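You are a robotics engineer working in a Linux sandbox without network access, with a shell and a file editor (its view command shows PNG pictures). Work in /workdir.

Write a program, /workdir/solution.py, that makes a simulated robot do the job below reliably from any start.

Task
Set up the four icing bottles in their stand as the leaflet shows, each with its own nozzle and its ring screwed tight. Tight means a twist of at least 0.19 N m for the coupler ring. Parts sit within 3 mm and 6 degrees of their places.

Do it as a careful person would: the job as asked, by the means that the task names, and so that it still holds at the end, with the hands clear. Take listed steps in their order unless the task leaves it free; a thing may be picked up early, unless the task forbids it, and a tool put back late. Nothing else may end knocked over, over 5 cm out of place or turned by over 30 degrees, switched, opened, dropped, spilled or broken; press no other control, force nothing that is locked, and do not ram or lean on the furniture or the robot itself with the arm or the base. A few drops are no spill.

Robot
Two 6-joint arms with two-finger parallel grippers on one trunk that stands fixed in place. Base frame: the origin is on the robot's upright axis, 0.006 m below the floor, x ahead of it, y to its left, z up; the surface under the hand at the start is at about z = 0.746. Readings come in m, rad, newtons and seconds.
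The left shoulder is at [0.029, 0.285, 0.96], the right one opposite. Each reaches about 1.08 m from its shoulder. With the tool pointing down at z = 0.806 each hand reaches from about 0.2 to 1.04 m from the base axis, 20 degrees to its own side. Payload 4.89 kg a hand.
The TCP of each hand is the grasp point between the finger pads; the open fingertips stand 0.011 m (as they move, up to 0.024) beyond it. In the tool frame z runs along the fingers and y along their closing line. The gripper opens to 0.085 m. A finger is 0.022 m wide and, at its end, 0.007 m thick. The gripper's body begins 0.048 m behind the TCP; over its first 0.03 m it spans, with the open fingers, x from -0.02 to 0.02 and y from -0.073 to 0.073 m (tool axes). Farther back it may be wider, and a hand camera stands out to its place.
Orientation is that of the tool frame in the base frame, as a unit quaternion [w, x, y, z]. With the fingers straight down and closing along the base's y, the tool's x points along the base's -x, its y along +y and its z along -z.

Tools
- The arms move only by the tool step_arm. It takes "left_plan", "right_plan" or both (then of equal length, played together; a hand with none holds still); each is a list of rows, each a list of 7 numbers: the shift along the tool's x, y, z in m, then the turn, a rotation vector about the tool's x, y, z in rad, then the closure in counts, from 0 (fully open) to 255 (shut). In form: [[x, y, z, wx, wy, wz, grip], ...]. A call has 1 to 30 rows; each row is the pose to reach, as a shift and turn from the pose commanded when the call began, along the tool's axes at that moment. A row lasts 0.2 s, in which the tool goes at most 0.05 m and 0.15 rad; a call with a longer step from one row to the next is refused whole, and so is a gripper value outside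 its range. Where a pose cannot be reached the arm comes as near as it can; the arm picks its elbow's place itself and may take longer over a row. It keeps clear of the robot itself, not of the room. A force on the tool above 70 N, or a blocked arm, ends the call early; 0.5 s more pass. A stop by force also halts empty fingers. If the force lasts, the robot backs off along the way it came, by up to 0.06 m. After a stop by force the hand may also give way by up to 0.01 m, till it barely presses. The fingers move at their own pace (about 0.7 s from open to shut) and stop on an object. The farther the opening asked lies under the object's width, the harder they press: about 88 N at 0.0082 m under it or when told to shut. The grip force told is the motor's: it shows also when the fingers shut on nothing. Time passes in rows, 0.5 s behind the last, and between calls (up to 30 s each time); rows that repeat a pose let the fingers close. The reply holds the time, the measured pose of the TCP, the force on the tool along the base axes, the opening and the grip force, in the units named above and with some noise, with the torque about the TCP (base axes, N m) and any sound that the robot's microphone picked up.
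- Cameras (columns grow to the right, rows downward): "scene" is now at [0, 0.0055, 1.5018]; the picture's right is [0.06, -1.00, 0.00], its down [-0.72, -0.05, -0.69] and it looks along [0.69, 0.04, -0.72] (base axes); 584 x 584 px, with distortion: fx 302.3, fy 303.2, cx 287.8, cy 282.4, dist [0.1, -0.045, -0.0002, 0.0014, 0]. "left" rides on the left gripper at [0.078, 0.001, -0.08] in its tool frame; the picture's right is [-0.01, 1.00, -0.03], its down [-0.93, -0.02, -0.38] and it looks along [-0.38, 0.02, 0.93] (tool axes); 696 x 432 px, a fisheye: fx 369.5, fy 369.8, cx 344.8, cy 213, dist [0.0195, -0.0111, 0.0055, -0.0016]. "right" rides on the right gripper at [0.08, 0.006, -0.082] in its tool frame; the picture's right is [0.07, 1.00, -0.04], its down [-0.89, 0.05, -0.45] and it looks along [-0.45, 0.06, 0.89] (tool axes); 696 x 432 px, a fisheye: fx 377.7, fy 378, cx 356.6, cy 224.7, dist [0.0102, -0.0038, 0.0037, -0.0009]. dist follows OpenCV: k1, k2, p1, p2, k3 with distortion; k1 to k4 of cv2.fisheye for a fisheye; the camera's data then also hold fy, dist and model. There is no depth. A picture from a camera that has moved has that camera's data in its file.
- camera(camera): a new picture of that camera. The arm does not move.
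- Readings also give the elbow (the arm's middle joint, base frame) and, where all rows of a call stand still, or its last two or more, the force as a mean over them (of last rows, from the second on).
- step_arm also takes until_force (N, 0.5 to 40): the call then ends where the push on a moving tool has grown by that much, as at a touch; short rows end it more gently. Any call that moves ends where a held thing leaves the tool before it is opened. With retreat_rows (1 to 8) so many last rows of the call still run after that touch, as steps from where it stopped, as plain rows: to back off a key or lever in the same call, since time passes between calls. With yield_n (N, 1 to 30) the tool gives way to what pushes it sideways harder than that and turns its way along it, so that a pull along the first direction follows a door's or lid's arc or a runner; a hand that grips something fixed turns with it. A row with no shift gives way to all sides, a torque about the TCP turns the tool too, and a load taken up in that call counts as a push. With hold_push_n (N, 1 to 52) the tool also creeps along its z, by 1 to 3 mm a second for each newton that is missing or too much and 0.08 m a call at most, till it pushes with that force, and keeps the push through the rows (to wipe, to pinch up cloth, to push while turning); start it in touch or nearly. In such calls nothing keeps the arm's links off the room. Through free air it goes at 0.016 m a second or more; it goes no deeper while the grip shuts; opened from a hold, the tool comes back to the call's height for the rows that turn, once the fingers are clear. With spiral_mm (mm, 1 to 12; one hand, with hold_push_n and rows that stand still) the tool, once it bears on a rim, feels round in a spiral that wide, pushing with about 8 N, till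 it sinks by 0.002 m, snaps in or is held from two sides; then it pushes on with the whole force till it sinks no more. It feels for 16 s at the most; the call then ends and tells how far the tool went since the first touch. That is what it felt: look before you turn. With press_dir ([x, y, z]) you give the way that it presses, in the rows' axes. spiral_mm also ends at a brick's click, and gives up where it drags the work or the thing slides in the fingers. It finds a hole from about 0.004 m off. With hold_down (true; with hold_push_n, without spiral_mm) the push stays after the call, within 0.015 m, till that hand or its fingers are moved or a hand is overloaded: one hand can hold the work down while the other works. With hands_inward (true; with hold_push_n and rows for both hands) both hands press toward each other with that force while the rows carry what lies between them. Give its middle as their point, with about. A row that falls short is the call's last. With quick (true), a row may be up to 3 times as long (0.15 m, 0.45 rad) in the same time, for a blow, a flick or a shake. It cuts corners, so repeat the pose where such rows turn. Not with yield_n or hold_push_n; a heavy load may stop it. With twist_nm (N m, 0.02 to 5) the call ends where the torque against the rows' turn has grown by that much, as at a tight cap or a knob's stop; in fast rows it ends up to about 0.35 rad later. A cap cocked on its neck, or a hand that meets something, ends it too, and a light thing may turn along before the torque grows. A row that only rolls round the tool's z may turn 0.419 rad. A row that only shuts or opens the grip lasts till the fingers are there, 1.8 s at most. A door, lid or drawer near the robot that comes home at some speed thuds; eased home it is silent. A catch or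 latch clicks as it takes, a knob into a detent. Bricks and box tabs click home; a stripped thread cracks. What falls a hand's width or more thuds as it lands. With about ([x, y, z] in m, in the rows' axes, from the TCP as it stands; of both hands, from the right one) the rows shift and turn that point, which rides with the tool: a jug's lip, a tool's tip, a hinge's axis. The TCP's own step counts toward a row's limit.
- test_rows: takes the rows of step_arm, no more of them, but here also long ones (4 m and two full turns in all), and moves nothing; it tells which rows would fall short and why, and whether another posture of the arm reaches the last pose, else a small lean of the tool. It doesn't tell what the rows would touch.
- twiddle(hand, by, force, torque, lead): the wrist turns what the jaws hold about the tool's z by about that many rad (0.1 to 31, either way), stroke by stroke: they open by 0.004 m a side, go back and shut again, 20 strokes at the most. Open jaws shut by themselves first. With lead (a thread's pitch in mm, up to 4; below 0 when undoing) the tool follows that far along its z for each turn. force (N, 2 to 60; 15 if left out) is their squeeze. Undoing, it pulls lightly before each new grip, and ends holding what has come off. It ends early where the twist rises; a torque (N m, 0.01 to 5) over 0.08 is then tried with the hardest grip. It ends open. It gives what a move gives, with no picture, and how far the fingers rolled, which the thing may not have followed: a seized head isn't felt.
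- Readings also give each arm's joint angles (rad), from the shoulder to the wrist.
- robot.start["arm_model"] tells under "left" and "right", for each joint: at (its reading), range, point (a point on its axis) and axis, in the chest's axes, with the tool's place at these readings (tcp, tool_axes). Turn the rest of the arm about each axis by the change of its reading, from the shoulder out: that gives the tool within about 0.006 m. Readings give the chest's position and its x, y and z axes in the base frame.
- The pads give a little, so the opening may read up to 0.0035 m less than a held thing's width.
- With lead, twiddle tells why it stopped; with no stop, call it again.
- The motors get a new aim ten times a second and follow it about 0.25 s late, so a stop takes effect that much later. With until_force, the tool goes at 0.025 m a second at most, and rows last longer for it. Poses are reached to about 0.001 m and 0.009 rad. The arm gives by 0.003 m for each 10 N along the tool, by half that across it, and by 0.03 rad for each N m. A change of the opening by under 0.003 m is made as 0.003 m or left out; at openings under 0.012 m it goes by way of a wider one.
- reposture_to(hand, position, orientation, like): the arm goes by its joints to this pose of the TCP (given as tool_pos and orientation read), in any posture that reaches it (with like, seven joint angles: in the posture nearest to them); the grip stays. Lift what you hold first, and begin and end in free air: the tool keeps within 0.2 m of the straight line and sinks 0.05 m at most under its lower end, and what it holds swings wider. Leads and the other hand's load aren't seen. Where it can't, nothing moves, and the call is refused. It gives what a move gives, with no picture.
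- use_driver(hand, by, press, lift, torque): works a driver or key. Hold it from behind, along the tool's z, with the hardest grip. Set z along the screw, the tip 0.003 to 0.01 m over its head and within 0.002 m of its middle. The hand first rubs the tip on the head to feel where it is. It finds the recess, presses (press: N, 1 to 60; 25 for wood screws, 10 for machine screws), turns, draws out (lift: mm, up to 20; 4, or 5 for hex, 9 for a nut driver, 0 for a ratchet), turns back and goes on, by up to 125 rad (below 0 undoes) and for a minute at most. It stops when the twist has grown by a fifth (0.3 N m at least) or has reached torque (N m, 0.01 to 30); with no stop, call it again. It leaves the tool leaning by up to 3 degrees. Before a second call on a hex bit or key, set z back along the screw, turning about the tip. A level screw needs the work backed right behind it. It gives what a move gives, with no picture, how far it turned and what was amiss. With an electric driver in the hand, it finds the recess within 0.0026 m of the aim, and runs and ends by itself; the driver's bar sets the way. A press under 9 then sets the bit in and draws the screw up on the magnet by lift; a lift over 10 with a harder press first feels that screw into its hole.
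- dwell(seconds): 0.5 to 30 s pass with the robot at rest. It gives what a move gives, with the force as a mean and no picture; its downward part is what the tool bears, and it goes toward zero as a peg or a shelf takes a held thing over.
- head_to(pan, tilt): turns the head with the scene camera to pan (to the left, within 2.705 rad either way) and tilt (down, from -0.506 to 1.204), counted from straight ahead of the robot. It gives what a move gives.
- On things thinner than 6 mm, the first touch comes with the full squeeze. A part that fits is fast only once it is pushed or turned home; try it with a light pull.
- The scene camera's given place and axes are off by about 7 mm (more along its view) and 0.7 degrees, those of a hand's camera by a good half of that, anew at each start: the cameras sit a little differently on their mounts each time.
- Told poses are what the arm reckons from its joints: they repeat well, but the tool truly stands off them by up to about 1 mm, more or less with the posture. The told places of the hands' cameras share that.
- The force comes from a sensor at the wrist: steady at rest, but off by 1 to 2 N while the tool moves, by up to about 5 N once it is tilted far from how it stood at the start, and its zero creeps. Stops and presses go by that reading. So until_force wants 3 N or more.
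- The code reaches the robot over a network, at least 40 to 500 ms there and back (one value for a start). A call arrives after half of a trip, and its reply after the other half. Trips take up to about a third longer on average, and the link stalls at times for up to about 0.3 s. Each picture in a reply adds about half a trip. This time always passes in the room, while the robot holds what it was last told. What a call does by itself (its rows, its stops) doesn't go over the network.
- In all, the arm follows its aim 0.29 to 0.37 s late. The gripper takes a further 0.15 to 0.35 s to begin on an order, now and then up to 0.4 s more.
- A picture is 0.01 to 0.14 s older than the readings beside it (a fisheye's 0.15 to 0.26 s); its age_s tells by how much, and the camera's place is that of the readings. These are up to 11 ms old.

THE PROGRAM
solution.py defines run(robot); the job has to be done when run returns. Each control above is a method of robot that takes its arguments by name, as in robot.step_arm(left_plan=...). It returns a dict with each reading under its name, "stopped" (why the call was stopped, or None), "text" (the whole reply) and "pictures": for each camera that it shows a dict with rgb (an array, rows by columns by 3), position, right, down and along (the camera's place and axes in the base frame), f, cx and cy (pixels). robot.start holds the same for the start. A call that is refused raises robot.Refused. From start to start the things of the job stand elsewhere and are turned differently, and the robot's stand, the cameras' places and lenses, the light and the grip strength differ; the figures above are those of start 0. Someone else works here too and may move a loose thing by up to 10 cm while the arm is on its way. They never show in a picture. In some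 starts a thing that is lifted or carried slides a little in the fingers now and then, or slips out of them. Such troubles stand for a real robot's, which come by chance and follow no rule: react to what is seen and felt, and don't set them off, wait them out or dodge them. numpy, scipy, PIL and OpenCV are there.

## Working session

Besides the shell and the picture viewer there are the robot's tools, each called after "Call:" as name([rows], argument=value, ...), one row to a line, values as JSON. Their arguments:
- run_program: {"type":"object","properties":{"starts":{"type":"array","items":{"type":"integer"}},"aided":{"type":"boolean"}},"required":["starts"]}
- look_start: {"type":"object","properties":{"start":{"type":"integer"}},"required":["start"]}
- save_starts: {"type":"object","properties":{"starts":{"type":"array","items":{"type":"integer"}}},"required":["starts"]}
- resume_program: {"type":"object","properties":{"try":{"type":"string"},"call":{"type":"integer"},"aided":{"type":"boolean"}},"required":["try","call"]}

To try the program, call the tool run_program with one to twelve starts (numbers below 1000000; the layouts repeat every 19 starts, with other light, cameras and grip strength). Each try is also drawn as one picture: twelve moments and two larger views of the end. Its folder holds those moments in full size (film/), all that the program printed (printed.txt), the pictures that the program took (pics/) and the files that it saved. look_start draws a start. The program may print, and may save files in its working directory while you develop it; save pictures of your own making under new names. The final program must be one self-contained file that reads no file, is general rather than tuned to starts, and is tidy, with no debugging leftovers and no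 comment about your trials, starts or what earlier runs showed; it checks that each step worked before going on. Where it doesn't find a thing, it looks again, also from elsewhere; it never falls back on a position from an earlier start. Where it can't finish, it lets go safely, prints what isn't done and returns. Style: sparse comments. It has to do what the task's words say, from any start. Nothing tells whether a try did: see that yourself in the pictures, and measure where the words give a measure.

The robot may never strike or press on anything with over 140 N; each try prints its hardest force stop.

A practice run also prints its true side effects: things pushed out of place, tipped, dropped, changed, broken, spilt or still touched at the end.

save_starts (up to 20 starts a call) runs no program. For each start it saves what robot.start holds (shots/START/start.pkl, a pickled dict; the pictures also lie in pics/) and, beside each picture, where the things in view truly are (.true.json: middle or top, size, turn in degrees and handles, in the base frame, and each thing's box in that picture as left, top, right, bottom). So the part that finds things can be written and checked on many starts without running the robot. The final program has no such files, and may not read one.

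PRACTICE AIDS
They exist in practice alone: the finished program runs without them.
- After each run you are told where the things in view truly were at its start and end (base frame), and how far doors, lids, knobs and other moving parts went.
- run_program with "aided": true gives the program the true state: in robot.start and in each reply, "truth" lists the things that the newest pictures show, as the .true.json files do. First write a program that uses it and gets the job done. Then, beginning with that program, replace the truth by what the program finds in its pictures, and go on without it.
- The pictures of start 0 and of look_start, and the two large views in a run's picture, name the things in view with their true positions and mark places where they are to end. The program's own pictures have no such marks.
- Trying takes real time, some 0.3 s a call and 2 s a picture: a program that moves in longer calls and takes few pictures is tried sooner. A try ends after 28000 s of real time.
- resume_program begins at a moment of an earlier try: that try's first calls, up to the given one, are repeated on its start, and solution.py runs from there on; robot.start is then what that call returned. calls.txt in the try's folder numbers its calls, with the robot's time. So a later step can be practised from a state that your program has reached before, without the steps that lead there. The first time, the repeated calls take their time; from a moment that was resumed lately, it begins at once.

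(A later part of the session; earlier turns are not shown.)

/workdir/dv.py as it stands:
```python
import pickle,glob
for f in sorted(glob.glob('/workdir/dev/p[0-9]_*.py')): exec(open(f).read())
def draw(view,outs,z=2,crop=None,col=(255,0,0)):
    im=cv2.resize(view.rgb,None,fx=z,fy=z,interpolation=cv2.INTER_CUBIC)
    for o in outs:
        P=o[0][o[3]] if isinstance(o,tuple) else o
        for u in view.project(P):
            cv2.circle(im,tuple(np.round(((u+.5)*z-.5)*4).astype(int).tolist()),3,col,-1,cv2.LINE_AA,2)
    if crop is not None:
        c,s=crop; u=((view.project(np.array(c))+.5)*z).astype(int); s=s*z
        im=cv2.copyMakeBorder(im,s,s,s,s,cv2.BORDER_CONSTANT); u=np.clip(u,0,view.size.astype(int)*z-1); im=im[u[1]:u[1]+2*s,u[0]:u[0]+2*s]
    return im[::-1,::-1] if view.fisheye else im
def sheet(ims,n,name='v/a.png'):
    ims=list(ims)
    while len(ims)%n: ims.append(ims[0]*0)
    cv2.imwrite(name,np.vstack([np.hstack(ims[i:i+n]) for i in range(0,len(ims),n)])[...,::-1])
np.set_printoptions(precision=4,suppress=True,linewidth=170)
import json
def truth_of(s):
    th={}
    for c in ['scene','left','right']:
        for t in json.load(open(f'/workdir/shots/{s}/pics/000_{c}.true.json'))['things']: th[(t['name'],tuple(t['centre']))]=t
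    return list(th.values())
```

```bash
cd /workdir && cat dev/p1_core.py dev/p2_fit.py dev/p3_shapes.py
```

```text
"""Sets up four icing bottles: bottles into the stand, nozzles on, rings screwed tight."""
import itertools

import cv2
import numpy as np
from scipy.spatial.transform import Rotation

UP = np.array([0.0, 0.0, 1.0])
DOWN = np.diag([-1.0, 1.0, -1.0])


def vec(*values):
    return np.array(values, float)


def norm(v):
    return np.linalg.norm(v, axis=-1)


def unit(v):
    return v / np.maximum(norm(v), 1e-12)[..., None]


def turn(rotvec):
    return cv2.Rodrigues(np.asarray(rotvec, float))[0]


def rotvec(R):
    return Rotation.from_matrix(R).as_rotvec()


def yawed(angle):
    return turn(UP * angle)


def heading(v):
    return np.arctan2(v[1], v[0])


def level(angle):
    return vec(np.cos(angle), np.sin(angle), 0)


def wrap(angle, period=2 * np.pi):
    return (angle + period / 2) % period - period / 2


def between(a, b):
    return np.arctan2(norm(np.cross(a, b)), a @ b)


def swing(a, b):
    """The shortest rotation that takes direction a to direction b."""
    cross = np.cross(a, b)
    if norm(cross) < 1e-9:
        return np.eye(3) if a @ b > 0 else turn(np.pi * frame_along(a)[:, 0])
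    return turn(unit(cross) * between(a, b))


def frame_along(axis):
    x = unit(np.cross(np.eye(3)[np.argmin(np.abs(axis))], axis))
    return np.stack([x, np.cross(axis, x), axis], 1)


class View:
    """A picture and its camera. `mount` is the camera's shared correction: shift and turn in its own axes."""

    def __init__(self, picture, mount):
        self.rgb = np.ascontiguousarray(picture["rgb"])
        self.image = cv2.GaussianBlur(self.rgb.astype(np.float32), (0, 0), 0.8)
        self.size = vec(self.rgb.shape[1], self.rgb.shape[0])
        self.told_eye = np.array(picture["position"], float)
        u, _, vt = np.linalg.svd(np.stack([picture[k] for k in ("right", "down", "along")], 1))
        self.told_axes = u @ vt
        self.f = vec(picture["f"], picture.get("fy", picture["f"]))
        self.c = vec(picture["cx"], picture["cy"])
        self.dist = np.array(picture.get("dist", np.zeros(5)), float)
        self.fisheye = picture.get("model") == "fisheye"
        self.mount = mount
        self.free = np.ones(self.rgb.shape[:2], np.uint8)

    def block(self, points, margin):
        hull = cv2.convexHull(np.round(self.project(points)).astype(np.int32))
        cv2.fillConvexPoly(self.free, hull, 0)
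        cv2.polylines(self.free, [hull], True, 0, 2 * margin + 1)

    @property
    def eye(self):
        return self.told_eye + self.told_axes @ self.mount[:3]

    @property
    def axes(self):
        return self.told_axes @ turn(self.mount[3:])

    def project(self, points):
        q = (points - self.eye) @ self.axes
        x, y, z = q[..., 0], q[..., 1], q[..., 2]
        k = self.dist
        if self.fisheye:
            r = np.maximum(np.hypot(x, y), 1e-9)
            t = np.minimum(np.arctan2(r, z), 1.5)
            t2 = t * t
            scale = t * (1 + t2 * (k[0] + t2 * (k[1] + t2 * (k[2] + t2 * k[3])))) / r
            x, y = x * scale, y * scale
        else:
            x, y = x / np.maximum(z, 1e-3), y / np.maximum(z, 1e-3)
            r2 = np.minimum(x * x + y * y, 2.5)
            scale = 1 + r2 * (k[0] + r2 * (k[1] + r2 * k[4]))
            x, y = (x * scale + 2 * k[2] * x * y + k[3] * (r2 + 2 * x * x),
                    y * scale + k[2] * (r2 + 2 * y * y) + 2 * k[3] * x * y)
        return np.stack([x, y], -1) * self.f + self.c

    def rays(self, pixels):
        m = (np.asarray(pixels, float) - self.c) / self.f
        k = self.dist
        r = np.maximum(norm(m), 1e-9)
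        t = r.copy()
        for _ in range(8):
            t2 = t * t
            if self.fisheye:
                t = r / (1 + t2 * (k[0] + t2 * (k[1] + t2 * (k[2] + t2 * k[3]))))
            else:
                t2 = np.minimum(t2, 2.5)
                t = r / (1 + t2 * (k[0] + t2 * (k[1] + t2 * k[4])))
        if not self.fisheye:
            t = np.arctan(t)
        return np.concatenate([m * (np.sin(t) / r)[..., None], np.cos(t)[..., None]], -1) @ self.axes.T

    def on_plane(self, pixels, z):
        d = self.rays(pixels)
        return self.eye + d * ((z - self.eye[2]) / np.minimum(d[..., 2], -1e-3))[..., None]

    def shows(self, pixels, margin=3):
        inside = np.all((pixels >= margin) & (pixels <= self.size - 1 - margin), -1)
        u = np.clip(pixels, 0, self.size - 1).astype(int)
        return inside & (self.free[u[..., 1], u[..., 0]] > 0)

    def sample(self, pixels, image=None):
        image = self.image if image is None else image
        flat = np.asarray(pixels, np.float32).reshape(-1, 2)
        padded = np.zeros((-(-max(len(flat), 1) // 1024) * 1024, 2), np.float32)
        padded[:len(flat)] = flat
        out = cv2.remap(image, padded.reshape(-1, 1024, 2), None, cv2.INTER_LINEAR, borderMode=cv2.BORDER_REPLICATE)
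        return out.reshape(len(padded), -1)[:len(flat)].reshape(np.shape(pixels)[:-1] + image.shape[2:])


# Edge fitting. An outline is (points, tangents, sign, used): the thing lies to the left of the tangent as the
# camera sees it; sign is 1 where it is the brighter side, -1 where it is the darker one, 0 where either may be.

def outline_pixels(view, points, tangents):
    pixels = view.project(points)
    along = unit(view.project(points + 1e-4 * tangents) - pixels)
    return pixels, np.stack([along[..., 1], -along[..., 0]], -1)


def edge_strength(step, sign):
    return np.where(sign == 0, norm(step) / np.sqrt(3), sign * step.mean(-1))


def find_edges(view, pixels, normals, sign, reach):
    """Offset of the best edge along each normal, and its strength."""
    offsets = np.arange(-reach - 1.5, reach + 1.6, 0.5)
    line = pixels[:, None] + offsets[:, None] * normals[:, None]
    side = 1.2 * np.stack([-normals[:, 1], normals[:, 0]], -1)[:, None]
    profile = (view.sample(line) + view.sample(line + side) + view.sample(line - side)) / 3
    strength = edge_strength(profile[:, 4:] - profile[:, :-4], sign[:, None])
    inner = strength[:, 1:-1]
    peak = (inner >= strength[:, :-2]) & (inner > strength[:, 2:]) & (inner > 0)
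    merit = np.where(peak, np.sqrt(np.maximum(inner, 0)) * np.exp(-0.5 * (offsets[3:-3] / reach) ** 2), 0)
    best, i = merit.argmax(1), np.arange(len(pixels))
    a, b, c = (strength[i, best + k] for k in range(3))
    shift = np.clip(0.5 * (a - c) / np.minimum(a - 2 * b + c, -1e-6), -0.5, 0.5)
    return offsets[3:-3][best] + 0.5 * shift, np.where(merit[i, best] > 0, b, 0)


def fit_edges(outlines, start, sigma, reaches, faint=8.0, centre=None):
    """Adjusts parameters till outlines(x), a list of (view, outline), lies on edges; also gives each view's support."""
    x, sigma = np.array(start, float), np.asarray(sigma, float)
    centre = x.copy() if centre is None else centre
    for reach in reaches:
        seen, normals, offsets, weights = [], [], [], []
        for view, (points, tangents, sign, used) in outlines(x):
            pixels, normal = outline_pixels(view, points, tangents)
            offset, strength = find_edges(view, pixels, normal, sign, reach)
            ok = used & view.shows(pixels)
            seen.append((pixels, ok, offset, strength))
            normals.append(normal)
            offsets.append(offset)
            weights.append(ok * np.clip(strength / faint - 0.25, 0, 1) ** 2)
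        normals, offsets, weights = map(np.concatenate, (normals, offsets, weights))
        here = np.concatenate([s[0] for s in seen])
        J = np.empty((len(here), len(x)))
        for k, step in enumerate(np.diag(sigma * 1e-2)):
            moved = np.concatenate([view.project(o[0]) for view, o in outlines(x + step)])
            J[:, k] = ((moved - here) * normals).sum(1) * 100
        delta, width = np.zeros(len(x)), max(0.7, 0.4 * reach)
        for _ in range(6):
            w = weights / (1 + ((offsets - J @ delta) / width) ** 2) ** 2
            delta = np.linalg.solve((J.T * w) @ J + np.eye(len(x)), (J.T * w) @ offsets + (centre - x) / sigma)
        x = x + delta * sigma
    support = [(((np.abs(offset) < 1.2) & (strength > faint / 2) & ok).sum(), ok.sum()) for _, ok, offset, strength in seen]
    outlines(x)
    return x, np.array(support)


def polygon_outline(corners, spacing, inset):
    points, tangents = [], []
    for a, b in zip(corners, np.roll(corners, -1, 0)):
        length = norm(b - a)
        s = np.linspace(inset, length - inset, int(length / spacing) + 1)
        points.append(a + s[:, None] * unit(b - a))
        tangents.append(np.tile(unit(b - a), (len(s), 1)))
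    return np.vstack(points), np.vstack(tangents)


def rectangle(x, y, half_x, half_y):
    return vec(x, y, 0) + vec([-1, -1, 0], [1, -1, 0], [1, 1, 0], [-1, 1, 0]) * vec(half_x, half_y, 0)


class Lathe:
    """A solid of revolution, given as (height, radius) from its base up; marks are (height, radius, sign) circles."""

    def __init__(self, profile, marks=(), sign=0, count=40):
        self.z, self.r = np.array(profile, float).T / 1000
        self.marks = [(z / 1000, r / 1000, s) for z, r, s in marks]
        self.sign, self.count = sign, count
        self.height, self.radius = self.z[-1], self.r.max()

    def radius_at(self, z):
        return np.interp(z, self.z + 1e-7 * np.arange(len(self.z)), self.r, left=-1, right=-1)

    def hides(self, points, eye, margin=0.0):
        """Which points, in the solid's own axes, it covers from the eye."""
        along = unit(eye - points)[:, None] * np.linspace(0.001, 1.2 * self.height + self.radius, 24)[:, None]
        q = points[:, None] + along
        return (np.hypot(q[..., 0], q[..., 1]) < self.radius_at(q[..., 2]) + margin).any(1)

    def outline(self, base, axis, eye):
        toward = eye - base
        x = unit(toward - axis * (toward @ axis) + 1e-7 * frame_along(axis)[:, 0])
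        frame = np.stack([x, np.cross(axis, x), axis], 1)
        e = toward @ frame
        z, r = np.r_[self.z[0], self.z, self.z[-1]], np.r_[0, self.r, 0]
        dz, dr = np.diff(z), np.diff(r)

        def facing(i, cos):
            return dz[i] * (e[0] * cos - r[i]) - dr[i] * (e[2] - z[i]) > 0

        def circle(height, radius):
            a = np.linspace(0, 2 * np.pi, self.count if radius > 0.0085 else self.count // 2, endpoint=False)
            return (np.stack([radius * np.cos(a), radius * np.sin(a), 0 * a + height], 1),
                    np.stack([-np.sin(a), np.cos(a), 0 * a], 1), np.cos(a))

        parts = []
        for i in range(1, len(z) - 1):
            if dr[i - 1] * dz[i] - dz[i - 1] * dr[i] > 0.3 * np.hypot(dz[i], dr[i]) * np.hypot(dz[i - 1], dr[i - 1]):
                points, tangents, cos = circle(z[i], r[i])
                below, above = facing(i - 1, cos), facing(i, cos)
                parts.append((points, tangents * np.where(above, 1, -1)[:, None], self.sign, below != above))
            if dz[i] > 0.003 and i < len(z) - 2:
                cos = (r[i] + dr[i] / dz[i] * (e[2] - z[i])) / e[0]
                s = np.linspace(0, 1, 4 if dz[i] < 0.008 else 7 if dz[i] < 0.02 else 15)[:-1]
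                s = s + 0.5 / len(s)
                for side in (1, -1):
                    c = np.clip(cos, -1, 1)
                    radial = vec(c, side * np.sqrt(1 - c * c), 0)
                    points = np.outer(r[i] + s * dr[i], radial) + np.outer(z[i] + s * dz[i], UP)
                    tangent = side * unit(dr[i] * radial + dz[i] * UP)
                    parts.append((points, np.tile(tangent, (len(s), 1)), self.sign, np.full(len(s), abs(cos) < 0.98)))
        for height, radius, sign in self.marks:
            points, tangents, _ = circle(height, radius)
            up = 1 if height > self.z[0] else -1
            parts.append((points, up * tangents, sign, np.full(len(points), up * (e[2] - height) > 0.2 * e[0])))
        points, tangents, used = (np.concatenate([p[k] for p in parts]) for k in (0, 1, 3))
        signs = np.concatenate([np.full(len(p[0]), p[2]) for p in parts])
        used[used] = ~self.hides(points[used], e, -3e-4)
        return base + points @ frame.T, tangents @ frame.T, signs, used


# The things of the job. The leaflet gives the order of the steps and each bottle's pocket and nozzle.

COLOURS = ("blue", "green", "pink", "yellow")
NOZZLES = ("silver", "gold", "black", "red")
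LABEL_RGB = vec([70, 125, 210], [100, 175, 95], [240, 140, 195], [240, 225, 100])
TABLE_GUESS = 0.742
STAND_HEIGHT, POCKET_FLOOR, POCKET_HALF, POCKET_Y = 0.04, 0.012, 0.02175, 0.013
POCKET_X = 0.07 * (np.arange(4) - 1.5)
PAN_FLOOR, PAN_RIM, PEG_TOP = 0.004, 0.014, 0.023
PAN_HALF, MAT_HALF, MAT_AT = vec(0.115, 0.16), vec(0.08, 0.12), vec(-0.02, -0.025)
PEGS = vec(*itertools.product((-0.06, 0.02), (0.06, 0, -0.06, -0.115)))
BOTTLE_HALF, BOTTLE_CORNER, BODY_TOP, NECK_TOP, BOTTLE_TOP = 0.021, 0.006, 0.078, 0.11, 0.12
RING_START, RING_HOME, THREAD_PITCH = 0.107, 0.098, 3.0
TIGHT = 0.19

NECK = Lathe([(90, 16.5), (95, 16.5), (95, 13.4), (110, 13.4), (110, 9.6), (116, 9.3), (120, 7.2)], [(120, 5.2, 0)])
RING = Lathe([(0, 17.9), (15, 17.9), (16, 17.2)], [(16, 11.8, -1)])
CONES = {name: Lathe([(0, 13.1), (1.5, 13.1), (1.5, 11.5), (12, 10.8), (height, tip)])
         for name, height, tip in zip(NOZZLES, (42, 39.6, 43.6, 36), (1.7, 5.3, 4.4, 6.1))}


class Pose:
    def __init__(self, p, R):
        self.p, self.R = np.array(p, float), np.array(R, float)

    def __matmul__(self, other):
        return Pose(self.p + self.R @ other.p, self.R @ other.R)

    def inverse(self):
        return Pose(-self.R.T @ self.p, self.R.T)

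    def place(self, points):
        return self.p + points @ self.R.T

    def local(self, points):
        return (points - self.p) @ self.R

    def shifted(self, by):
        return Pose(self.p + by, self.R)

    def backed(self, distance):
        return self.shifted(-distance * self.axis)

    @property
    def axis(self):
        return self.R[:, 2]

    @property
    def yaw(self):
        return heading(self.R[:, 0])

    @property
    def tilt(self):
        return between(self.axis, UP)


def flat_outline(pose, polygons):
    """Outline of polygons, given as (corners, spacing, inset, sign), that lie in a pose's plane."""
    parts = [polygon_outline(*polygon[:3]) for polygon in polygons]
    points, tangents = (np.vstack([part[k] for part in parts]) for k in (0, 1))
    signs = np.concatenate([np.full(len(part[0]), polygon[3]) for part, polygon in zip(parts, polygons)])
    return pose.place(points), tangents @ pose.R.T, signs, np.ones(len(points), bool)


def stand_outline(pose):
    return flat_outline(pose, [(rectangle(0, 0, 0.1502, 0.0502), 0.008, 0.005, 1)]
                        + [(rectangle(x, POCKET_Y, POCKET_HALF, POCKET_HALF)[::-1], 0.006, 0.004, 1) for x in POCKET_X])


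def mat_outline(pose):
    return flat_outline(pose, [(rectangle(*MAT_AT, *MAT_HALF), 0.006, 0.004, 0)])
```

```bash
cd /workdir && cat dev/p4_find.py dev/p6_arm.py dev/p7_world.py
```

```text
# Finding the large things in a picture

GRID = 0.004


def match_pattern(view, image, z, area, half, paint, yaws, noise):
    """Where the level pattern paint(x, y) at height z correlates best with the image, and how well."""
    def cells(reach):
        return np.meshgrid(*(GRID * np.arange(-round(r / GRID), round(r / GRID) + 1) for r in reach), indexing="ij")

    pattern = cv2.GaussianBlur(paint(*cells(half)).astype(np.float32), (0, 0), 0.7)
    middle, reach = np.mean(area, 1), np.ptp(area, axis=1) / 2
    x, y = cells([norm(reach) + max(half)] * 2)
    pixels = view.project(np.stack([x + middle[0], y + middle[1], np.full_like(x, z)], -1))
    top, seen = view.sample(pixels, image), view.shows(pixels)
    top[~seen] = np.median(top[seen], axis=0)
    grain = np.random.default_rng(0).normal(0, noise, top.shape).astype(np.float32)
    inner = tuple(slice(n // 2, -(n // 2)) for n in pattern.shape[:2])
    spots, best = np.stack([x[inner], y[inner]], -1), (-1, None)
    for yaw in yaws:
        warp = cv2.getRotationMatrix2D(((len(x) - 1) / 2,) * 2, -np.degrees(yaw), 1)
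        scores = cv2.matchTemplate(cv2.warpAffine(top, warp, x.shape, borderMode=cv2.BORDER_REPLICATE) + grain,
                                   pattern, cv2.TM_CCOEFF_NORMED)
        places = spots @ yawed(yaw)[:2, :2].T
        scores[np.any(np.abs(places) > reach, -1)] = -1
        at = np.unravel_index(scores.argmax(), scores.shape)
        if scores[at] > best[0]:
            best = scores[at], Pose([*(middle + places[at]), z], yawed(yaw))
    return best


def within(x, y, centre, half):
    return (np.abs(x - centre[0]) < half[0]) & (np.abs(y - centre[1]) < half[1])


def spot_stand(view, table):
    def paint(x, y):
        out = np.where(within(x, y, (0, 0), (0.15, 0.05)), 225.0, 125.0)[..., None] * np.ones(3)
        for at, rgb in zip(POCKET_X, LABEL_RGB):
            out[within(x, y, (at, POCKET_Y), (POCKET_HALF, POCKET_HALF))] = 125
            out[within(x, y, (at, -0.0335), (0.025, 0.008))] = rgb * 0.85
        return out

    score, pose = match_pattern(view, view.image, table + STAND_HEIGHT, [(0.3, 0.95), (-0.4, 0.45)], (0.175, 0.075),
                                paint, np.radians(np.arange(0, 360, 4)), 4)
    return pose if score > 0.45 else None


def spot_pan(view, table):
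    def paint(x, y):
        return np.where(within(x, y, MAT_AT, MAT_HALF), 1.0, np.where(within(x, y, (0, 0), PAN_HALF), -0.6, 0.0))

    blueness = np.log((view.image[..., 2] + 8) / (view.image[..., 0] + 8))
    ground = vec(*itertools.product(np.linspace(0.4, 0.85, 15), np.linspace(-0.35, 0.45, 15), [table]))
    blueness = np.clip(blueness - np.median(view.sample(view.project(ground), blueness)), -0.2, 0.3)
    score, pose = match_pattern(view, blueness, table + PAN_RIM, [(0.4, 1.0), (-0.6, 0.2)], PAN_HALF + 0.02,
                                paint, np.radians(np.arange(0, 360, 4)), 0.03)
    return pose if score > 0.45 else None


def spot_leaflet(view, table):
    """The middle of the leaflet's lower edge; x points away from its face."""
    def paint(x, y):
        return ((x > 0) & (np.abs(y) < 0.21 + 0.08 * x)) * 1.0

    score, pose = match_pattern(view, np.log(view.image.min(-1) + 8), table, [(0.7, 1.15), (-0.4, 0.4)], (0.04, 0.26),
                                paint, np.radians(np.arange(-24, 25, 2)), 0.06)
    return pose if score > 0.5 else None


def spot_wall(view, table):
    """The line where the table meets the lighter wall on its left; y points into the wall."""
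    brightness = np.log(view.image.mean(-1) + 8)
    along, offsets, best = np.linspace(-0.25, 0.3, 40), np.arange(0.4, 0.98, 0.004), (0.02, None)
    for yaw in np.radians(np.arange(-20, 21)):
        R = yawed(yaw)
        line = vec(0.7, 0, table) + offsets[:, None, None] * vec(0, 1, 0) + along[:, None] * R[:, 0]
        step = np.subtract(*(view.sample(view.project(line + s * R[:, 1]), brightness) for s in (0.012, -0.012)))
        score = np.percentile(step, 35, axis=1)
        if score.max() > best[0]:
            best = score.max(), Pose([0.7, offsets[score.argmax()], table], R)
    return best[1]


# The arms

UPPER_ARM, FOREARM, WRIST_SIDE, WRIST_LINK, HAND_LENGTH = 0.425, 0.392, 0.134, 0.1, 0.242
ROLL_LIMIT = 2.95
OPEN = 0.085


class Stuck(Exception):
    """A step cannot be done."""


def fingertip(opening):
    """How far the fingertips stand beyond the TCP."""
    return np.sqrt(0.0575 ** 2 - (opening / 2 - 0.0057) ** 2) - 0.033


def counts(opening):
    return float(np.interp(opening, (0, 0.0083, 0.0182, 0.0323, 0.0452, 0.0584, 0.0723, 0.085),
                           (255, 230, 200, 160, 120, 80, 40, 0)))


def finger_parts(opening):
    """Pad and linkage of the finger on +y, as balls (x, y, z, radius) in the tool's axes."""
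    y, z = opening * 500, fingertip(opening) * 1000
    rim = [(0, 0), (3.5, 0), (7, 0), (7, 3), (10, 6)] + [(13.5, d) for d in (6, 10, 14, 19, 25, 31)] \
        + [(0, d) for d in (4, 9, 15, 22, 30, 37)]
    pad = [(x, y + out, z - back, 0) for x in np.linspace(-11, 11, 7) for out, back in rim]
    links = [(x, *at, 7) for x in (-12.5, 0, 12.5) for at in np.linspace((y + 7.5, z - 44.5), (13, -77), 6)]
    links += [(x, y + 17, z - 49, 7) for x in (-7, 7)]
    links += [(x, *at, 8) for x in (-10, 10) for at in np.linspace((y + 25, z - 53), (62, -72 - y / 3), 5)]
    return vec(*pad) / 1000, vec(*links) / 1000


PALM = vec(*[(x, y, -58, 10) for x in (-8, 8) for y in (-12, 0, 12)], (0, 25, -80, 19), (0, -25, -80, 19),
           (0, 0, -118, 38), (0, 0, -150, 38), (0, 0, -190, 42), (0, 0, -242, 45), (0, 0, -270, 45), (52, 0, -115, 12),
           *[(-45, y, z, 15) for y in (-7, 7) for z in (-94, -113)]) / 1000


class Posture:
    """How an arm stands for a pose of its tool."""

    def __init__(self, arm, tool):
        centre = tool.p - HAND_LENGTH * tool.axis - arm.base
        self.bearing = heading(centre) + arm.sign * np.arcsin(min(1, WRIST_SIDE / norm(centre[:2])))
        M = yawed(-self.bearing) @ tool.R @ DOWN
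        self.pitch, self.lean = np.arctan2(M[0, 2], M[2, 2]), -np.arcsin(np.clip(M[1, 2], -1, 1))
        self.roll = np.arctan2(M[1, 0], M[1, 1])
        out, side = level(self.bearing), arm.sign * level(self.bearing + np.pi / 2)
        link = np.cos(self.pitch) * out - np.sin(self.pitch) * UP
        wrist = centre - WRIST_LINK * link + WRIST_SIDE * side
        self.span = np.hypot(wrist @ out, wrist[2])
        lift = np.arctan2(wrist[2], wrist @ out) + np.arccos(np.clip(
            (UPPER_ARM ** 2 + self.span ** 2 - FOREARM ** 2) / (2 * UPPER_ARM * self.span), -1, 1))
        elbow = UPPER_ARM * (np.cos(lift) * out + np.sin(lift) * UP)
        self.forearm = arm.base + np.linspace(wrist, elbow, 8)
        joints = [centre - k * link for k in (0.05, 0.1, 0.12)] + [wrist - 0.065 * side, wrist + 0.012 * side]
        self.balls = np.c_[np.vstack([arm.base + np.array(joints), self.forearm]), np.r_[[0.047] * 12, 0.07]]
        self.possible = (0.24 < self.span < UPPER_ARM + FOREARM - 0.008 and abs(self.roll) < ROLL_LIMIT
                         and abs(self.lean) < 1.2 and -1.75 < self.pitch < 1.3 and centre @ out > 0.2)

    @property
    def angles(self):
        return vec(self.bearing, self.pitch, self.lean, self.roll)

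    @property
    def strain(self):
        return (max(0, self.span - 0.78) / 0.03) ** 2 + (max(0, abs(self.lean) - 0.8) / 0.4) ** 2 \
            + (max(0, abs(self.roll) - 1.6) / 1.5) ** 2


def from_angles(bearing, pitch, lean, roll):
    return yawed(bearing) @ turn([0, pitch, 0]) @ turn([lean, 0, 0]) @ yawed(roll) @ DOWN


def eased(length, step):
    """Fractions of a move, row by row, with a soft start and end."""
    n = int(np.ceil(length / step))
    speeds = np.r_[0.35, 0.7, np.ones(n - 2), 0.7, 0.35] if n > 2 else np.r_[0.5, np.ones(max(n - 1, 0)), 0.5]
    return np.cumsum(speeds) / speeds.sum()


class Link:
    """The robot and its latest readings."""

    def __init__(self, robot):
        self.robot, self.state = robot, dict(robot.start)

    def call(self, name, **arguments):
        try:
            reply = getattr(self.robot, name)(**arguments)
        except self.robot.Refused as refusal:
            raise Stuck(f"{name} was refused: {refusal}") from refusal
        self.state.update(reply)
        return reply


class Arm:
    def __init__(self, link, side):
        self.link, self.side, self.sign = link, side, 1 if side == "left" else -1
        self.base = vec(*link.state["arm_model"][side]["point"][0]) + link.state["chest position"]
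        self.mount = np.zeros(6)
        view = View(link.state["pictures"][side], self.mount)
        self.told_camera = self.tool.inverse() @ Pose(view.eye, view.axes)
        self.asked = OPEN
        self.load = None

    def reading(self, name):
        return np.array(self.link.state[f"{self.side}_{name}"], float)

    @property
    def tool(self):
        return Pose(self.reading("tool_pos"), Rotation.from_quat(np.roll(self.reading("orientation"), -1)).as_matrix())

    @property
    def opening(self):
        return float(np.clip(self.reading("grip_width"), 0, OPEN))

    @property
    def camera(self):
        return self.told_camera @ Pose(self.mount[:3], turn(self.mount[3:]))

    def hand_balls(self, opening):
        finger = np.vstack(finger_parts(opening))
        return np.vstack([finger, finger * (1, -1, 1, 1), PALM, [*self.camera.backed(0.014).p, 0.023]])

    def picture(self, fingers=True):
        """A picture of the hand's camera; with fingers, what they hide is marked."""
        view = View(self.link.call("camera", camera=self.side)["pictures"][self.side], self.mount)
        view.tool = Pose(view.told_eye, view.told_axes) @ self.told_camera.inverse()
        if fingers:
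            for balls, mirror in itertools.product(finger_parts(self.opening), (1, -1)):
                points = np.vstack([balls[:, :3] + balls[:, 3:] * d for d in np.vstack([np.eye(3), -np.eye(3)])])
                view.block(view.tool.place(points * (1, mirror, 1)), 6 if self.mount.any() else 22)
        return view

    def follow(self, poses, **options):
        """Takes the tool through these poses, a row each; returns why it stopped, if it did."""
        while poses:
            start, rows = self.tool, []
            for pose in poses[:30]:
                step = start.inverse() @ pose
                if norm(rotvec(step.R)) > 2.8:
                    break
                rows.append([*map(float, step.p), *map(float, rotvec(step.R)), counts(self.asked)])
            poses = poses[len(rows):]
            stopped = self.link.call("step_arm", **{f"{self.side}_plan": rows}, **options)["stopped"]
            if stopped:
                return stopped
        return None

    def line(self, goal, step=0.03, rest=1, **options):
        """A straight move, for short ways and small turns."""
        start = self.tool
        spin = rotvec(start.R.T @ goal.R)
        parts = eased(max(norm(goal.p - start.p), norm(spin) * step / 0.08), step)
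        return self.follow([Pose(start.p + s * (goal.p - start.p), start.R @ turn(s * spin)) for s in parts]
                           + [goal] * rest, **options)

    def settle(self, goal, **options):
        if norm(goal.p - self.tool.p) > 0.0003 or norm(rotvec(self.tool.R.T @ goal.R)) > 0.004:
            return self.line(goal, **options)
        return None

    def grip(self, opening):
        self.asked = opening
        self.link.call("step_arm", **{f"{self.side}_plan": [[0, 0, 0, 0, 0, 0, counts(opening)]] * 2})


# What is known of the table, and the ways through it

def box_distance(points, centre, half):
    q = np.abs(points - centre) - half
    return norm(np.maximum(q, 0)) + np.minimum(q.max(-1), 0)


def prism_distance(sideways, z, low, high):
    upward = np.maximum(low - z, z - high)
    return np.hypot(np.maximum(sideways, 0), np.maximum(upward, 0)) + np.minimum(np.maximum(sideways, upward), 0)


class World:
    def __init__(self, arms):
        self.arms, self.table = arms, TABLE_GUESS
        self.stand = self.pan = self.leaflet = self.wall = None
        self.parts = []
        self.unknown_below = 0.14
        self.doubt = 0.035

    def distance(self, points, skip=()):
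        """Distance from each point to the nearest thing."""
        d = points[:, 2] - self.table - self.unknown_below
        q = self.wall.local(points)
        d = np.minimum(d, -q[:, 1] - self.doubt)
        d = np.minimum(d, prism_distance(q[:, 1] + 1.22, q[:, 2], -1, 0.09))
        q = self.leaflet.local(points)
        d = np.minimum(d, 0.2 - q[:, 0])
        face = np.maximum(0.437 * q[:, 2] - 0.899 * q[:, 0], np.abs(q[:, 1]) - 0.21)
        d = np.minimum(d, np.maximum(face, q[:, 2] - 0.27) - self.doubt)
        low = np.flatnonzero(points[:, 2] < self.table + 0.3)
        points, near = points[low], d[low]
        if self.stand not in skip:
            near = np.minimum(near, box_distance(self.stand.local(points), (0, 0, -0.02), (0.15, 0.05, 0.02)))
        if self.pan is not None:
            q = self.pan.local(points)
            z, edge = q[:, 2] + PAN_RIM, box_distance(q[:, :2], 0, PAN_HALF - 0.012) - 0.012
            peg = norm(q[:, None, :2] - PEGS).min(1) - 0.0075
            for sideways, top in ((edge, PAN_FLOOR), (np.abs(edge + 0.003) - 0.003, PAN_RIM), (peg, PEG_TOP),
                                  (box_distance(q[:, :2], MAT_AT, MAT_HALF), PAN_RIM)):
                near = np.minimum(near, prism_distance(sideways, z, -1, top))
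        for part in self.parts:
            if part.pose is not None and part not in skip:
                close = norm(points - part.middle) < 0.2
                near[close] = np.minimum(near[close], part.distance(points[close]))
        d[low] = near
        return d

    def floor(self, points):
        """Height of whatever level surface lies under each point."""
        z = np.full(points.shape[:-1], self.table)
        if self.pan is not None:
            x, y, _ = np.moveaxis(self.pan.local(points), -1, 0)
            z = z + np.where(within(x, y, MAT_AT, MAT_HALF), PAN_RIM, PAN_FLOOR * within(x, y, (0, 0), PAN_HALF))
        x, y, _ = np.moveaxis(self.stand.local(points), -1, 0)
        return np.where(within(x, y, (0, 0), (0.15, 0.05)), self.stand.p[2], z)

    def gaps(self, arm, tools, opening, skip=(), load=None):
        """Least gap to anything at each pose of the tool; -1 where the arm cannot stand so."""
        hand = arm.hand_balls(opening)
        bulk = hand[hand[:, 3] > 0.011]
        # Fingertips may come close to things; the rest of the arm keeps further off.
        hand[:, 3] += np.where(hand[:, 3] > 0.011, 0.005, 0)
        if load is not None:
            hand = np.vstack([hand, load])
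        other = next(a for a in self.arms if a is not arm)
        others = np.vstack([Posture(other, other.tool).balls, np.c_[other.tool.place(bulk[:, :3]), bulk[:, 3]],
                            [*other.tool.p, 0.06]])
        gaps = np.full(len(tools), -1.0)
        postures = [(i, Posture(arm, tool)) for i, tool in enumerate(tools)]
        postures = [(i, posture) for i, posture in postures if posture.possible]
        for first in range(0, len(postures), 100):
            batch = postures[first:first + 100]
            balls = np.array([np.vstack([np.c_[tools[i].place(hand[:, :3]), hand[:, 3]], p.balls + (0, 0, 0, 0.01)])
                              for i, p in batch])
            least = (self.distance(balls[..., :3].reshape(-1, 3), skip).reshape(len(batch), -1) - balls[..., 3]).min(1)
            for (i, posture), own, gap in zip(batch, balls, least):
                own = own[own[:, 3] > 0.012]
                apart = (norm(own[:, None, :3] - others[:, :3]) - own[:, 3:] - others[:, 3]).min() - 0.02
                front = own[:len(bulk)][bulk[:, 2] > -0.16]
                folded = (norm(front[:, None, :3] - posture.forearm) - front[:, 3:]).min() - 0.055
                gaps[i] = min(gap, apart, max(folded, 0.03) if folded > 0 else folded)
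        return gaps

    def route(self, arm, goal, opening):
        """Rows of a clear way to the goal, as low as will do, or None."""
        start = arm.tool
        first, last = Posture(arm, start).angles, Posture(arm, goal).angles
        load, skip = (arm.load.balls(), (arm.load.part,)) if arm.load else (None, ())
        ends = self.gaps(arm, [start, goal], opening, skip, load)
        ends[0] = ends[0] if ends[0] > -1 else 0.01
        pace = 0.75 if arm.load else 1.0

        def leg(a, b, s0, s1):
            spin = np.abs(last - first) * (s1 - s0)
            length = max(norm(b - a), (norm(spin[1:]) + spin[0]) * 0.045 / 0.135)
            if length < 0.001:
                return []
            return [Pose(a + s * (b - a), from_angles(*(first + (s0 + s * (s1 - s0)) * (last - first))))
                    for s in eased(length, 0.045 * pace)]

        def via(p, height, inward):
            return vec(*(p - inward * unit(p - arm.base))[:2], max(p[2], height))

        low, high = sorted((start.p[2], goal.p[2]))
        options = [(low, 0)] + [(high + rise, inward) for rise in (0, 0.03, 0.06, 0.1, 0.15, 0.22)
                                for inward in (0, 0.04, 0.1)]
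        best = -np.inf, None
        for height, inward in options:
            a, b = via(start.p, height, inward), via(goal.p, height, inward)
            rows = leg(start.p, a, 0, 0) + leg(a, b, 0, 1) + leg(b, goal.p, 1, 1) + [goal]
            halves = [Pose((u.p + v.p) / 2, u.R @ turn(rotvec(u.R.T @ v.R) / 2)) for u, v in zip([start] + rows, rows)]
            way = np.array([pose.p for pose in rows + halves])
            need = np.minimum(0.022, np.minimum(ends[0] + 0.2 * norm(way - start.p), ends[1] + 0.2 * norm(way - goal.p)))
            spare = (self.gaps(arm, rows + halves, opening, skip, load) - need).min()
            if spare > -0.003:
                return rows
            best = max(best, (spare, rows), key=lambda option: option[0])
        return best[1] if best[0] > -0.01 else None

    def viewpoints(self, arm, target, distance, tilts, step=30):
        """Clear poses of the tool from which its camera looks at the target."""
        tools = []
        for tilt, bearing in itertools.product(tilts, np.radians(np.arange(-180, 180, step))):
            R = yawed(bearing) @ turn([0, -tilt, 0]) @ DOWN
            tools.append(Pose(target - R @ (arm.camera.p + distance * arm.camera.axis), R))
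        return [tool for tool, gap in zip(tools, self.gaps(arm, tools, OPEN)) if gap > 0.015]
```

```bash
cd /workdir && cat dev/dv.py dev/base0.py; cat t1.py; cat t2.py
```

```text
import numpy as np, cv2, pickle
from scipy.spatial.transform import Rotation as Rot
def rv(v): return Rot.from_rotvec(v).as_matrix()
def Rz(a): return rv([0,0,a])
DOWN=np.diag([-1.,1,-1])
def qmat(q): return Rot.from_quat([q[1],q[2],q[3],q[0]]).as_matrix()
class B:
    def __init__(s,robot):
        s.r=robot; s.last=robot.start; s.grip={'left':0,'right':0}; s.n=0
    def pose(s,h): return np.array(s.last[h+'_tool_pos']), qmat(s.last[h+'_orientation'])
    def go(s,h,p=None,R=None,grip=None,v=0.04,w=0.12,hold=0,**kw):
        p0,R0=s.pose(h)
        p=p0 if p is None else np.array(p); R=R0 if R is None else R
        if grip is not None: s.grip[h]=grip
        d=R0.T@(p-p0); a=Rot.from_matrix(R0.T@R).as_rotvec()
        n=int(max(1,np.ceil(np.linalg.norm(d)/v),np.ceil(np.linalg.norm(a)/w)))
        if n+hold>30:
            s.go(h,(p+p0)/2,R0@rv(a/2),v=v,w=w,**kw); return s.go(h,p,R,v=v,w=w,hold=hold,**kw)
        rows=[[*map(float,d*k/n),*map(float,a*k/n),s.grip[h]] for k in range(1,n+1)]
        rows+=[rows[-1]]*hold
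        s.last=s.r.step_arm(**{h+'_plan':rows},**kw)
        return s.last
    def cam(s,h,name=None):
        r=s.r.camera(camera=h)
        s.n+=1
        pickle.dump(r,open(f'{name or s.n}.pkl','wb'))
        return r
from dv import *
R=pickle.load(open('runs/005_start0/recs.pkl','rb'))
def run(h,idx):
    mount=np.zeros(6)
    V=[View(R[i]['pic'],mount) for i in idx]
    def outl(x):
        mount[:]=x[4:10]
        g=x[10:]
        def po(c,n):
            P=[];T=[]
            for a,b,m in zip(c,np.roll(c,-1,0),n):
                s=np.linspace(.1,.9,m)[:,None];P.append(a+s*(b-a));T.append(np.tile(unit(b-a),(m,1)))
            return np.vstack(P),np.vstack(T)
        parts=[po(rectangle(0,0,0.15+g[0],0.05+g[1]),(30,10,30,10))]+[po(rectangle((k-1.5)*(0.07+g[2]),0.013+g[3],0.02175+g[4],0.02175+g[4])[::-1],(8,)*4) for k in range(4)]
        P=np.vstack([p[0] for p in parts]);T=np.vstack([p[1] for p in parts])
        Q=yawed(x[3]); o=(x[:3]+P@Q.T,T@Q.T,np.ones(len(P)),np.ones(len(P),bool))
        return [(v,o) for v in V]
    x0=np.r_[0.489,-0.035,0.786,np.radians(-175),np.zeros(6),np.zeros(5)]
    x,s=fit_edges(outl,x0,[.01]*3+[.02]+[.003]*3+[.007]*3+[.001]*5,(12,12,8,5,3,2,2))
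    print(h,x[:3],np.degrees(x[3]),x[4:7]*1000,np.degrees(x[7:10]),x[10:]*1000,(s[:,0]/s[:,1]).round(2))
    res=[]
    for v,o in outl(x):
        p,n=outline_pixels(v,o[0],o[1]); off,st=find_edges(v,p,n,o[2],2); ok=v.shows(p)&(st>8)
        res.append(np.median(np.abs(off[ok])))
    print(np.round(res,2))
    return V,outl(x),x
V,o,x=run('right',range(11)); np.save('v/mr.npy',x[4:10])
run('right',[0,3,8]);run('right',[1,4,6]);run('right',[2,5,7,9,10])
V,o,x=run('left',range(22,28)); np.save('v/ml.npy',x[4:10])
run('left',[22,23,25]);run('left',[24,26,27])
from dv import *
import time
ims=[]
for s in range(38):
    v=View(pickle.load(open(f'shots/{s}/start.pkl','rb'))['pictures']['scene'],np.zeros(6))
    T={t['name']:t for t in truth_of(s)}
    t0=time.time()
    out=[]
    P=[f(v,TABLE_GUESS) for f in (spot_stand,spot_pan,spot_leaflet,spot_wall)]
    for p,n in zip(P,['bottle stand','nozzle pan','leaflet','']):
        if p is None: out.append('NONE')
        elif n=='leaflet' and n in T: out.append('L %s %.0f'%(((p.p+0.096*p.R[:,0]-T[n]['centre'])[:2]*1000).round(),np.degrees(p.yaw)-90-T[n]['yaw']))
        elif n in T: out.append('%s %.0f'%(((p.p-T[n]['centre'])[:2]*1000).round(),np.degrees(wrap(p.yaw-np.radians(T[n]['yaw'])))))
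        else: out.append('%s %.0f'%(p.p[:2].round(2),np.degrees(p.yaw)))
    print(s,' | '.join(out),round(time.time()-t0,1))
    pts=[P[2].place(np.linspace([0,-.21,0],[0,.21,0],20))] if P[2] else []
    if P[3]: pts.append(P[3].place(np.linspace([-.3,0,0],[.3,0,0],20)))
    ims.append(draw(v,pts,1)[170:400,40:400])
sheet(ims[:20],5)cat: dev/dv.py: No such file or directory
```

```bash
cd /workdir && cat dv.py; ls runs/006_start0 runs/005_start0 shots/0 shots/1; cat runs/006_start0/printed.txt | head -60; cat runs/006_start0/calls.txt | head -80; python3 -c "
import pickle
s=pickle.load(open('shots/2/start.pkl','rb'))
for k,v in s.items():
    if k not in('pictures','text'): print(k, v)
print({k:(v if k!='rgb' else v.shape) for k,v in s['pictures']['left'].items()})
"
```

```text
import pickle,glob
for f in sorted(glob.glob('/workdir/dev/p[0-9]_*.py')): exec(open(f).read())
def draw(view,outs,z=2,crop=None,col=(255,0,0)):
    im=cv2.resize(view.rgb,None,fx=z,fy=z,interpolation=cv2.INTER_CUBIC)
    for o in outs:
        P=o[0][o[3]] if isinstance(o,tuple) else o
        for u in view.project(P):
            cv2.circle(im,tuple(np.round(((u+.5)*z-.5)*4).astype(int).tolist()),3,col,-1,cv2.LINE_AA,2)
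    if crop is not None:
        c,s=crop; u=((view.project(np.array(c))+.5)*z).astype(int); s=s*z
        im=cv2.copyMakeBorder(im,s,s,s,s,cv2.BORDER_CONSTANT); u=np.clip(u,0,view.size.astype(int)*z-1); im=im[u[1]:u[1]+2*s,u[0]:u[0]+2*s]
    return im[::-1,::-1] if view.fisheye else im
def sheet(ims,n,name='v/a.png'):
    ims=list(ims)
    while len(ims)%n: ims.append(ims[0]*0)
    cv2.imwrite(name,np.vstack([np.hstack(ims[i:i+n]) for i in range(0,len(ims),n)])[...,::-1])
np.set_printoptions(precision=4,suppress=True,linewidth=170)
import json
def truth_of(s):
    th={}
    for c in ['scene','left','right']:
        for t in json.load(open(f'/workdir/shots/{s}/pics/000_{c}.true.json'))['things']: th[(t['name'],tuple(t['centre']))]=t
    return list(th.values())
runs/005_start0:
calls.txt
film
film.png
pics
printed.txt
recs.pkl
solution.py

runs/006_start0:
calls.txt
film
film.png
pics
printed.txt
recs.pkl
solution.py

shots/0:
pics
start.pkl

shots/1:
pics
start.pkl
down [0.5802, 0.3317, 0.8317] [0.2, 0.0, 0.5] [-0.01, 0.03, 0.01] 0.0564 0.0 None []
grip [0.5802, 0.3318, 0.832] [-0.1, 0.1, 0.4] [-0.01, 0.0, 0.0] 0.0416 25.9 None []
lift [0.5804, 0.3327, 0.9803] [0.3, -0.1, -2.3] [0.01, 0.03, 0.0] 0.0416 25.8 None []
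held [('blue icing bottle', [0.58, 0.333, 0.958], -76.0, 1)]
above [0.5956, -0.0382, 0.8731] [0.0, 0.1, -1.3] [-0.03, 0.01, 0.01] 0.0416 26.1 None []
above [0.5958, -0.0391, 0.8732] [-0.1, 0.1, -1.3] [-0.03, -0.02, 0.0] 0.0416 25.4 None []
above [('blue icing bottle', [0.595, -0.039, 0.851], -85.0, 1)]
in [0.595, -0.0383, 0.8401] [0.2, 0.5, -1.3] [-0.07, 0.02, 0.0] 0.0416 25.0 stopped in row 11 (left hand): the force on the tool changed by as much as was asked; the commanded pose now lies on the row's line, as far along as the tool got ["stopped in row 11 (left hand): the force on the tool changed by as much as was asked; the commanded pose now lies on the row's line, as far along as the tool got"]
open [0.5951, -0.0384, 0.8404] [0.1, 0.3, 0.4] [-0.03, 0.01, 0.01] 0.0561 0.1 None []
placed [('bottle stand', [0.489, -0.035, 0.766], -175.0, 0), ('blue icing bottle', [0.595, -0.038, 0.818], -85.0, 0)]
down [0.5395, -0.1682, 0.7705] [0.2, 0.2, 0.7] [-0.01, 0.04, 0.01] 0.0396 0.0 None []
grip [0.5395, -0.1681, 0.7714] [0.5, 0.0, 2.9] [-0.01, 0.09, 0.0] 0.0224 25.1 None []
lift [0.5385, -0.1682, 0.9452] [0.6, 0.0, -0.5] [0.02, 0.11, 0.02] 0.0221 24.2 None []
held [('round icing nozzle', [0.538, -0.168, 0.94], -32.0, 0)]
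above [0.5954, -0.0387, 0.9076] [0.3, 0.2, 0.7] [-0.03, 0.05, 0.0] 0.0221 23.9 None []
above [('round icing nozzle', [0.595, -0.039, 0.903], 52.0, 0)]
on [0.5951, -0.0386, 0.8938] [0.1, 0.4, 0.7] [-0.07, 0.06, 0.01] 0.0221 24.2 stopped in row 7 (right hand): the force on the tool changed by as much as was asked; the commanded pose now lies on the row's line, as far along as the tool got ["stopped in row 7 (right hand): the force on the tool changed by as much as was asked; the commanded pose now lies on the row's line, as far along as the tool got"]
on [('round icing nozzle', [0.595, -0.039, 0.889], 52.0, 0)]
open [0.5951, -0.0385, 0.8938] [0.3, 0.0, 0.7] [0.01, 0.06, 0.0] 0.0403 0.0 None []
placed [('blue icing bottle', [0.595, -0.038, 0.818], -85.0, 0), ('round icing nozzle', [0.595, -0.039, 0.889], 52.0, 0)]
down [0.4996, -0.3498, 0.7719] [0.5, -0.1, 0.8] [0.04, 0.11, 0.01] 0.0505 0.0 None []
grip [0.4996, -0.3499, 0.772] [0.6, -0.1, 0.6] [0.03, 0.12, 0.01] 0.0356 34.1 None []
lift [0.4989, -0.3481, 0.9662] [0.2, -0.3, -0.5] [0.02, 0.06, 0.0] 0.0356 34.1 None []
held [('coupler ring', [0.498, -0.348, 0.948], -82.0, 0)]
above [0.5952, -0.0393, 0.9393] [0.4, 0.3, 0.3] [-0.07, 0.07, 0.01] 0.0356 34.2 None []
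above [('coupler ring', [0.594, -0.039, 0.921], -77.0, 0)]
on [0.5953, -0.0387, 0.8913] [0.3, 0.1, 1.1] [0.01, 0.06, 0.02] 0.0356 34.5 stopped in row 15 (right hand): the force on the tool changed by as much as was asked; the commanded pose now lies on the row's line, as far along as the tool got ["stopped in row 15 (right hand): the force on the tool changed by as much as was asked; the commanded pose now lies on the row's line, as far along as the tool got"]
on [('coupler ring', [0.594, -0.039, 0.873], -77.0, 0)]
tw [0.5953, -0.0387, 0.884] [0.2, 0.0, 0.2] [0.0, 0.02, 0.0] 0.0521 0.0 None ['fingers rolled: 17.977', 'strokes: 7']
t: 138.9
left_tool_pos: [0.5502, 0.3003, 0.9994]
left_orientation: [0.003, 0.0, 1.0, 0.0]
left_force: [0.1, 0.1, 0.3]
left_mean force: [0.04, 0.1, 0.31]
left_torque: [-0.02, -0.01, -0.01]
left_grip_width: 0.0561
left_finger_force: 0.0
left_joint angles: [-0.03, 0.049, 0.0, 1.897, 1.95, 1.571, -0.03]
left_elbow: [0.0809, 0.4139, 1.3849]
right_tool_pos: [0.5953, -0.0387, 0.884]
right_orientation: [-0.008, 0.885, 0.465, -0.002]
right_force: [0.2, 0.0, 0.2]
right_mean force: [0.16, 0.07, 0.01]
right_torque: [0.0, 0.02, 0.0]
right_grip_width: 0.0521
right_finger_force: 0.0
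right_joint angles: [0.407, 0.513, 0.0, 1.604, 2.112, 1.555, 2.583]
right_elbow: [0.2489, -0.3311, 1.3299]
chest position: [0.0001, -0.0, 0.9599]
chest axes: [[1.0, 0.0, 0.0], [0.0, 1.0, 0.0], [0.0, 0.0, 1.0]]
head pan, tilt: [0.063, 0.803]
fingers rolled: 17.977
strokes: 7
tw [('bottle stand', [0.489, -0.035, 0.766], -175.0, 0), ('blue icing bottle', [0.595, -0.039, 0.818], -88.0, 0), ('round icing nozzle', [0.594, -0.039, 0.889], 47.0, 0), ('coupler ring', [0.595, -0.039, 0.865], -25.0, 0)]
tw [0.5947, -0.04, 0.8842] [0.3, 0.1, 0.2] [-0.01, 0.05, 0.02] 0.0528 0.1 the twist at the wrist rose to the torque asked for ['fingers rolled: 0.75', 'strokes: 2', 'stopped: the twist at the wrist rose to the torque asked for']
t: 164.4
left_tool_pos: [0.5502, 0.3003, 0.9994]
left_orientation: [0.003, 0.0, 1.0, 0.0]
left_force: [0.1, 0.2, 0.2]
left_mean force: [0.09, 0.2, 0.29]
1 2.1 s step_arm
2 3.9 s step_arm
3 6.3 s step_arm
4 8.2 s step_arm
5 8.6 s camera
6 12.7 s step_arm
7 14.5 s step_arm
8 16.8 s step_arm
9 17.1 s camera
10 20.3 s step_arm
11 22.6 s step_arm
12 24.5 s step_arm
13 24.8 s camera
14 28.0 s step_arm
15 31.5 s step_arm
16 33.2 s step_arm
17 35.6 s step_arm
18 37.9 s step_arm
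19 38.2 s camera
20 42.0 s step_arm
21 43.6 s step_arm
22 43.9 s camera
23 46.4 s step_arm
24 46.8 s camera
25 49.1 s step_arm
26 50.7 s step_arm
27 51.1 s camera
28 54.0 s step_arm
29 56.2 s step_arm
30 58.6 s step_arm
31 60.8 s step_arm
32 61.1 s camera
33 64.2 s step_arm
34 65.6 s step_arm
35 65.9 s camera
36 70.1 s step_arm
37 70.4 s camera
38 138.9 s twiddle
39 139.3 s camera
40 164.4 s twiddle
41 164.8 s camera
42 168.0 s step_arm
43 168.3 s camera
stopped None
t 0.0
left_tool_pos [0.5548, 0.0815, 1.0842]
left_orientation [0.0, 0.0, 1.0, 0.0]
left_force [0.0, 0.0, 0.0]
left_torque [0.0, 0.0, 0.0]
left_grip_width 0.0852
left_finger_force 0.1
left_joint angles [0.375, 0.225, 0.0, 1.468, 1.695, 1.571, 0.375]
left_elbow [0.146, 0.3789, 1.3742]
right_tool_pos [0.5753, -0.4268, 1.0784]
right_orientation [0.0, -0.001, 1.0, 0.0]
right_force [0.0, 0.0, 0.0]
right_torque [0.0, 0.0, 0.0]
right_grip_width 0.0852
right_finger_force 0.0
right_joint angles [-0.276, 0.026, 0.0, 1.71, 1.735, 1.571, -0.278]
right_elbow [0.0729, -0.4161, 1.3849]
chest position [0.0001, 0.0, 0.96]
chest axes [[1.0, 0.0001, 0.0], [-0.0001, 1.0, 0.0], [0.0, 0.0, 1.0]]
head pan, tilt [-0.08, 0.853]
arm_model {'left': {'at': [0.37455, 0.22567, 0.0, 1.46835, 1.69489, 1.57097, 0.37455], 'range': [[-2.96706, 2.96706], [-1.65806, 1.95477], [0.0, 0.0], [0.03491, 2.86234], [-1.15192, 4.76475], [-2.96706, 2.96706], [-3.05433, 3.05433]], 'point': [[0.06, 0.42, 0.0], [0.0095, 0.2916, 0.0], [0.0095, 0.2916, 0.0], [0.1459, 0.3787, 0.4142], [0.508, 0.2363, 0.366], [0.4615, 0.1182, 0.366], [0.5547, 0.0816, 0.2661]], 'axis': [[0.0, 0.0, -1.0], [0.3659, 0.9307, 0.0], [0.0, 0.0, 0.0], [0.3659, 0.9307, 0.0], [-0.3659, -0.9307, 0.0], [0.9307, -0.3659, 0.0008], [-0.0008, 0.0001, 1.0]], 'slides': [False, False, False, False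, False, False, False], 'tcp': [0.5548, 0.0815, 0.1241], 'tool_axes': [[-1.0, 0.0001, -0.0008], [0.0001, 1.0, -0.0001], [0.0008, -0.0001, -1.0]]}, 'right': {'at': [-0.27594, 0.02583, 0.0, 1.7099, 1.73573, 1.5708, -0.27786], 'range': [[-2.96706, 2.96706], [-1.65806, 1.95477], [0.0, 0.0], [0.03491, 2.86234], [-1.15192, 4.76475], [-2.96706, 2.96706], [-3.05433, 3.05433]], 'point': [[0.06, -0.42, 0.0], [0.0976, -0.2872, 0.0], [0.0976, -0.2872, 0.0], [0.0725, -0.4163, 0.4249], [0.4446, -0.5216, 0.3605], [0.4792, -0.3994, 0.3605], [0.5754, -0.4267, 0.2605]], 'axis': [[0.0, 0.0, 1.0], [0.2725, 0.9622, 0.0], [0.0, 0.0, 0.0], [0.2725, 0.9622, 0.0], [-0.2725, -0.9622, 0.0], [-0.9622, 0.2725, 0.0001], [-0.0001, 0.0, -1.0]], 'slides': [False, False, False, False, False, False, False], 'tcp': [0.5753, -0.4267, 0.1184], 'tool_axes': [[-1.0, -0.0018, 0.0001], [-0.0018, 1.0, 0.0], [-0.0001, 0.0, -1.0]]}}
{'position': array([0.4752, 0.0765, 1.1645]), 'right': array([-0.006 ,  0.9994,  0.0349]), 'down': array([ 0.931 , -0.0072,  0.3651]), 'along': array([ 0.3651,  0.0347, -0.9303]), 'f': 353.7, 'cx': 347.8, 'cy': 229.0, 'fy': 354.0, 'dist': array([ 0.0141, -0.0068,  0.0042, -0.0016]), 'model': 'fisheye', 'age_s': 0.202, 'rgb': (432, 696, 3)}
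```

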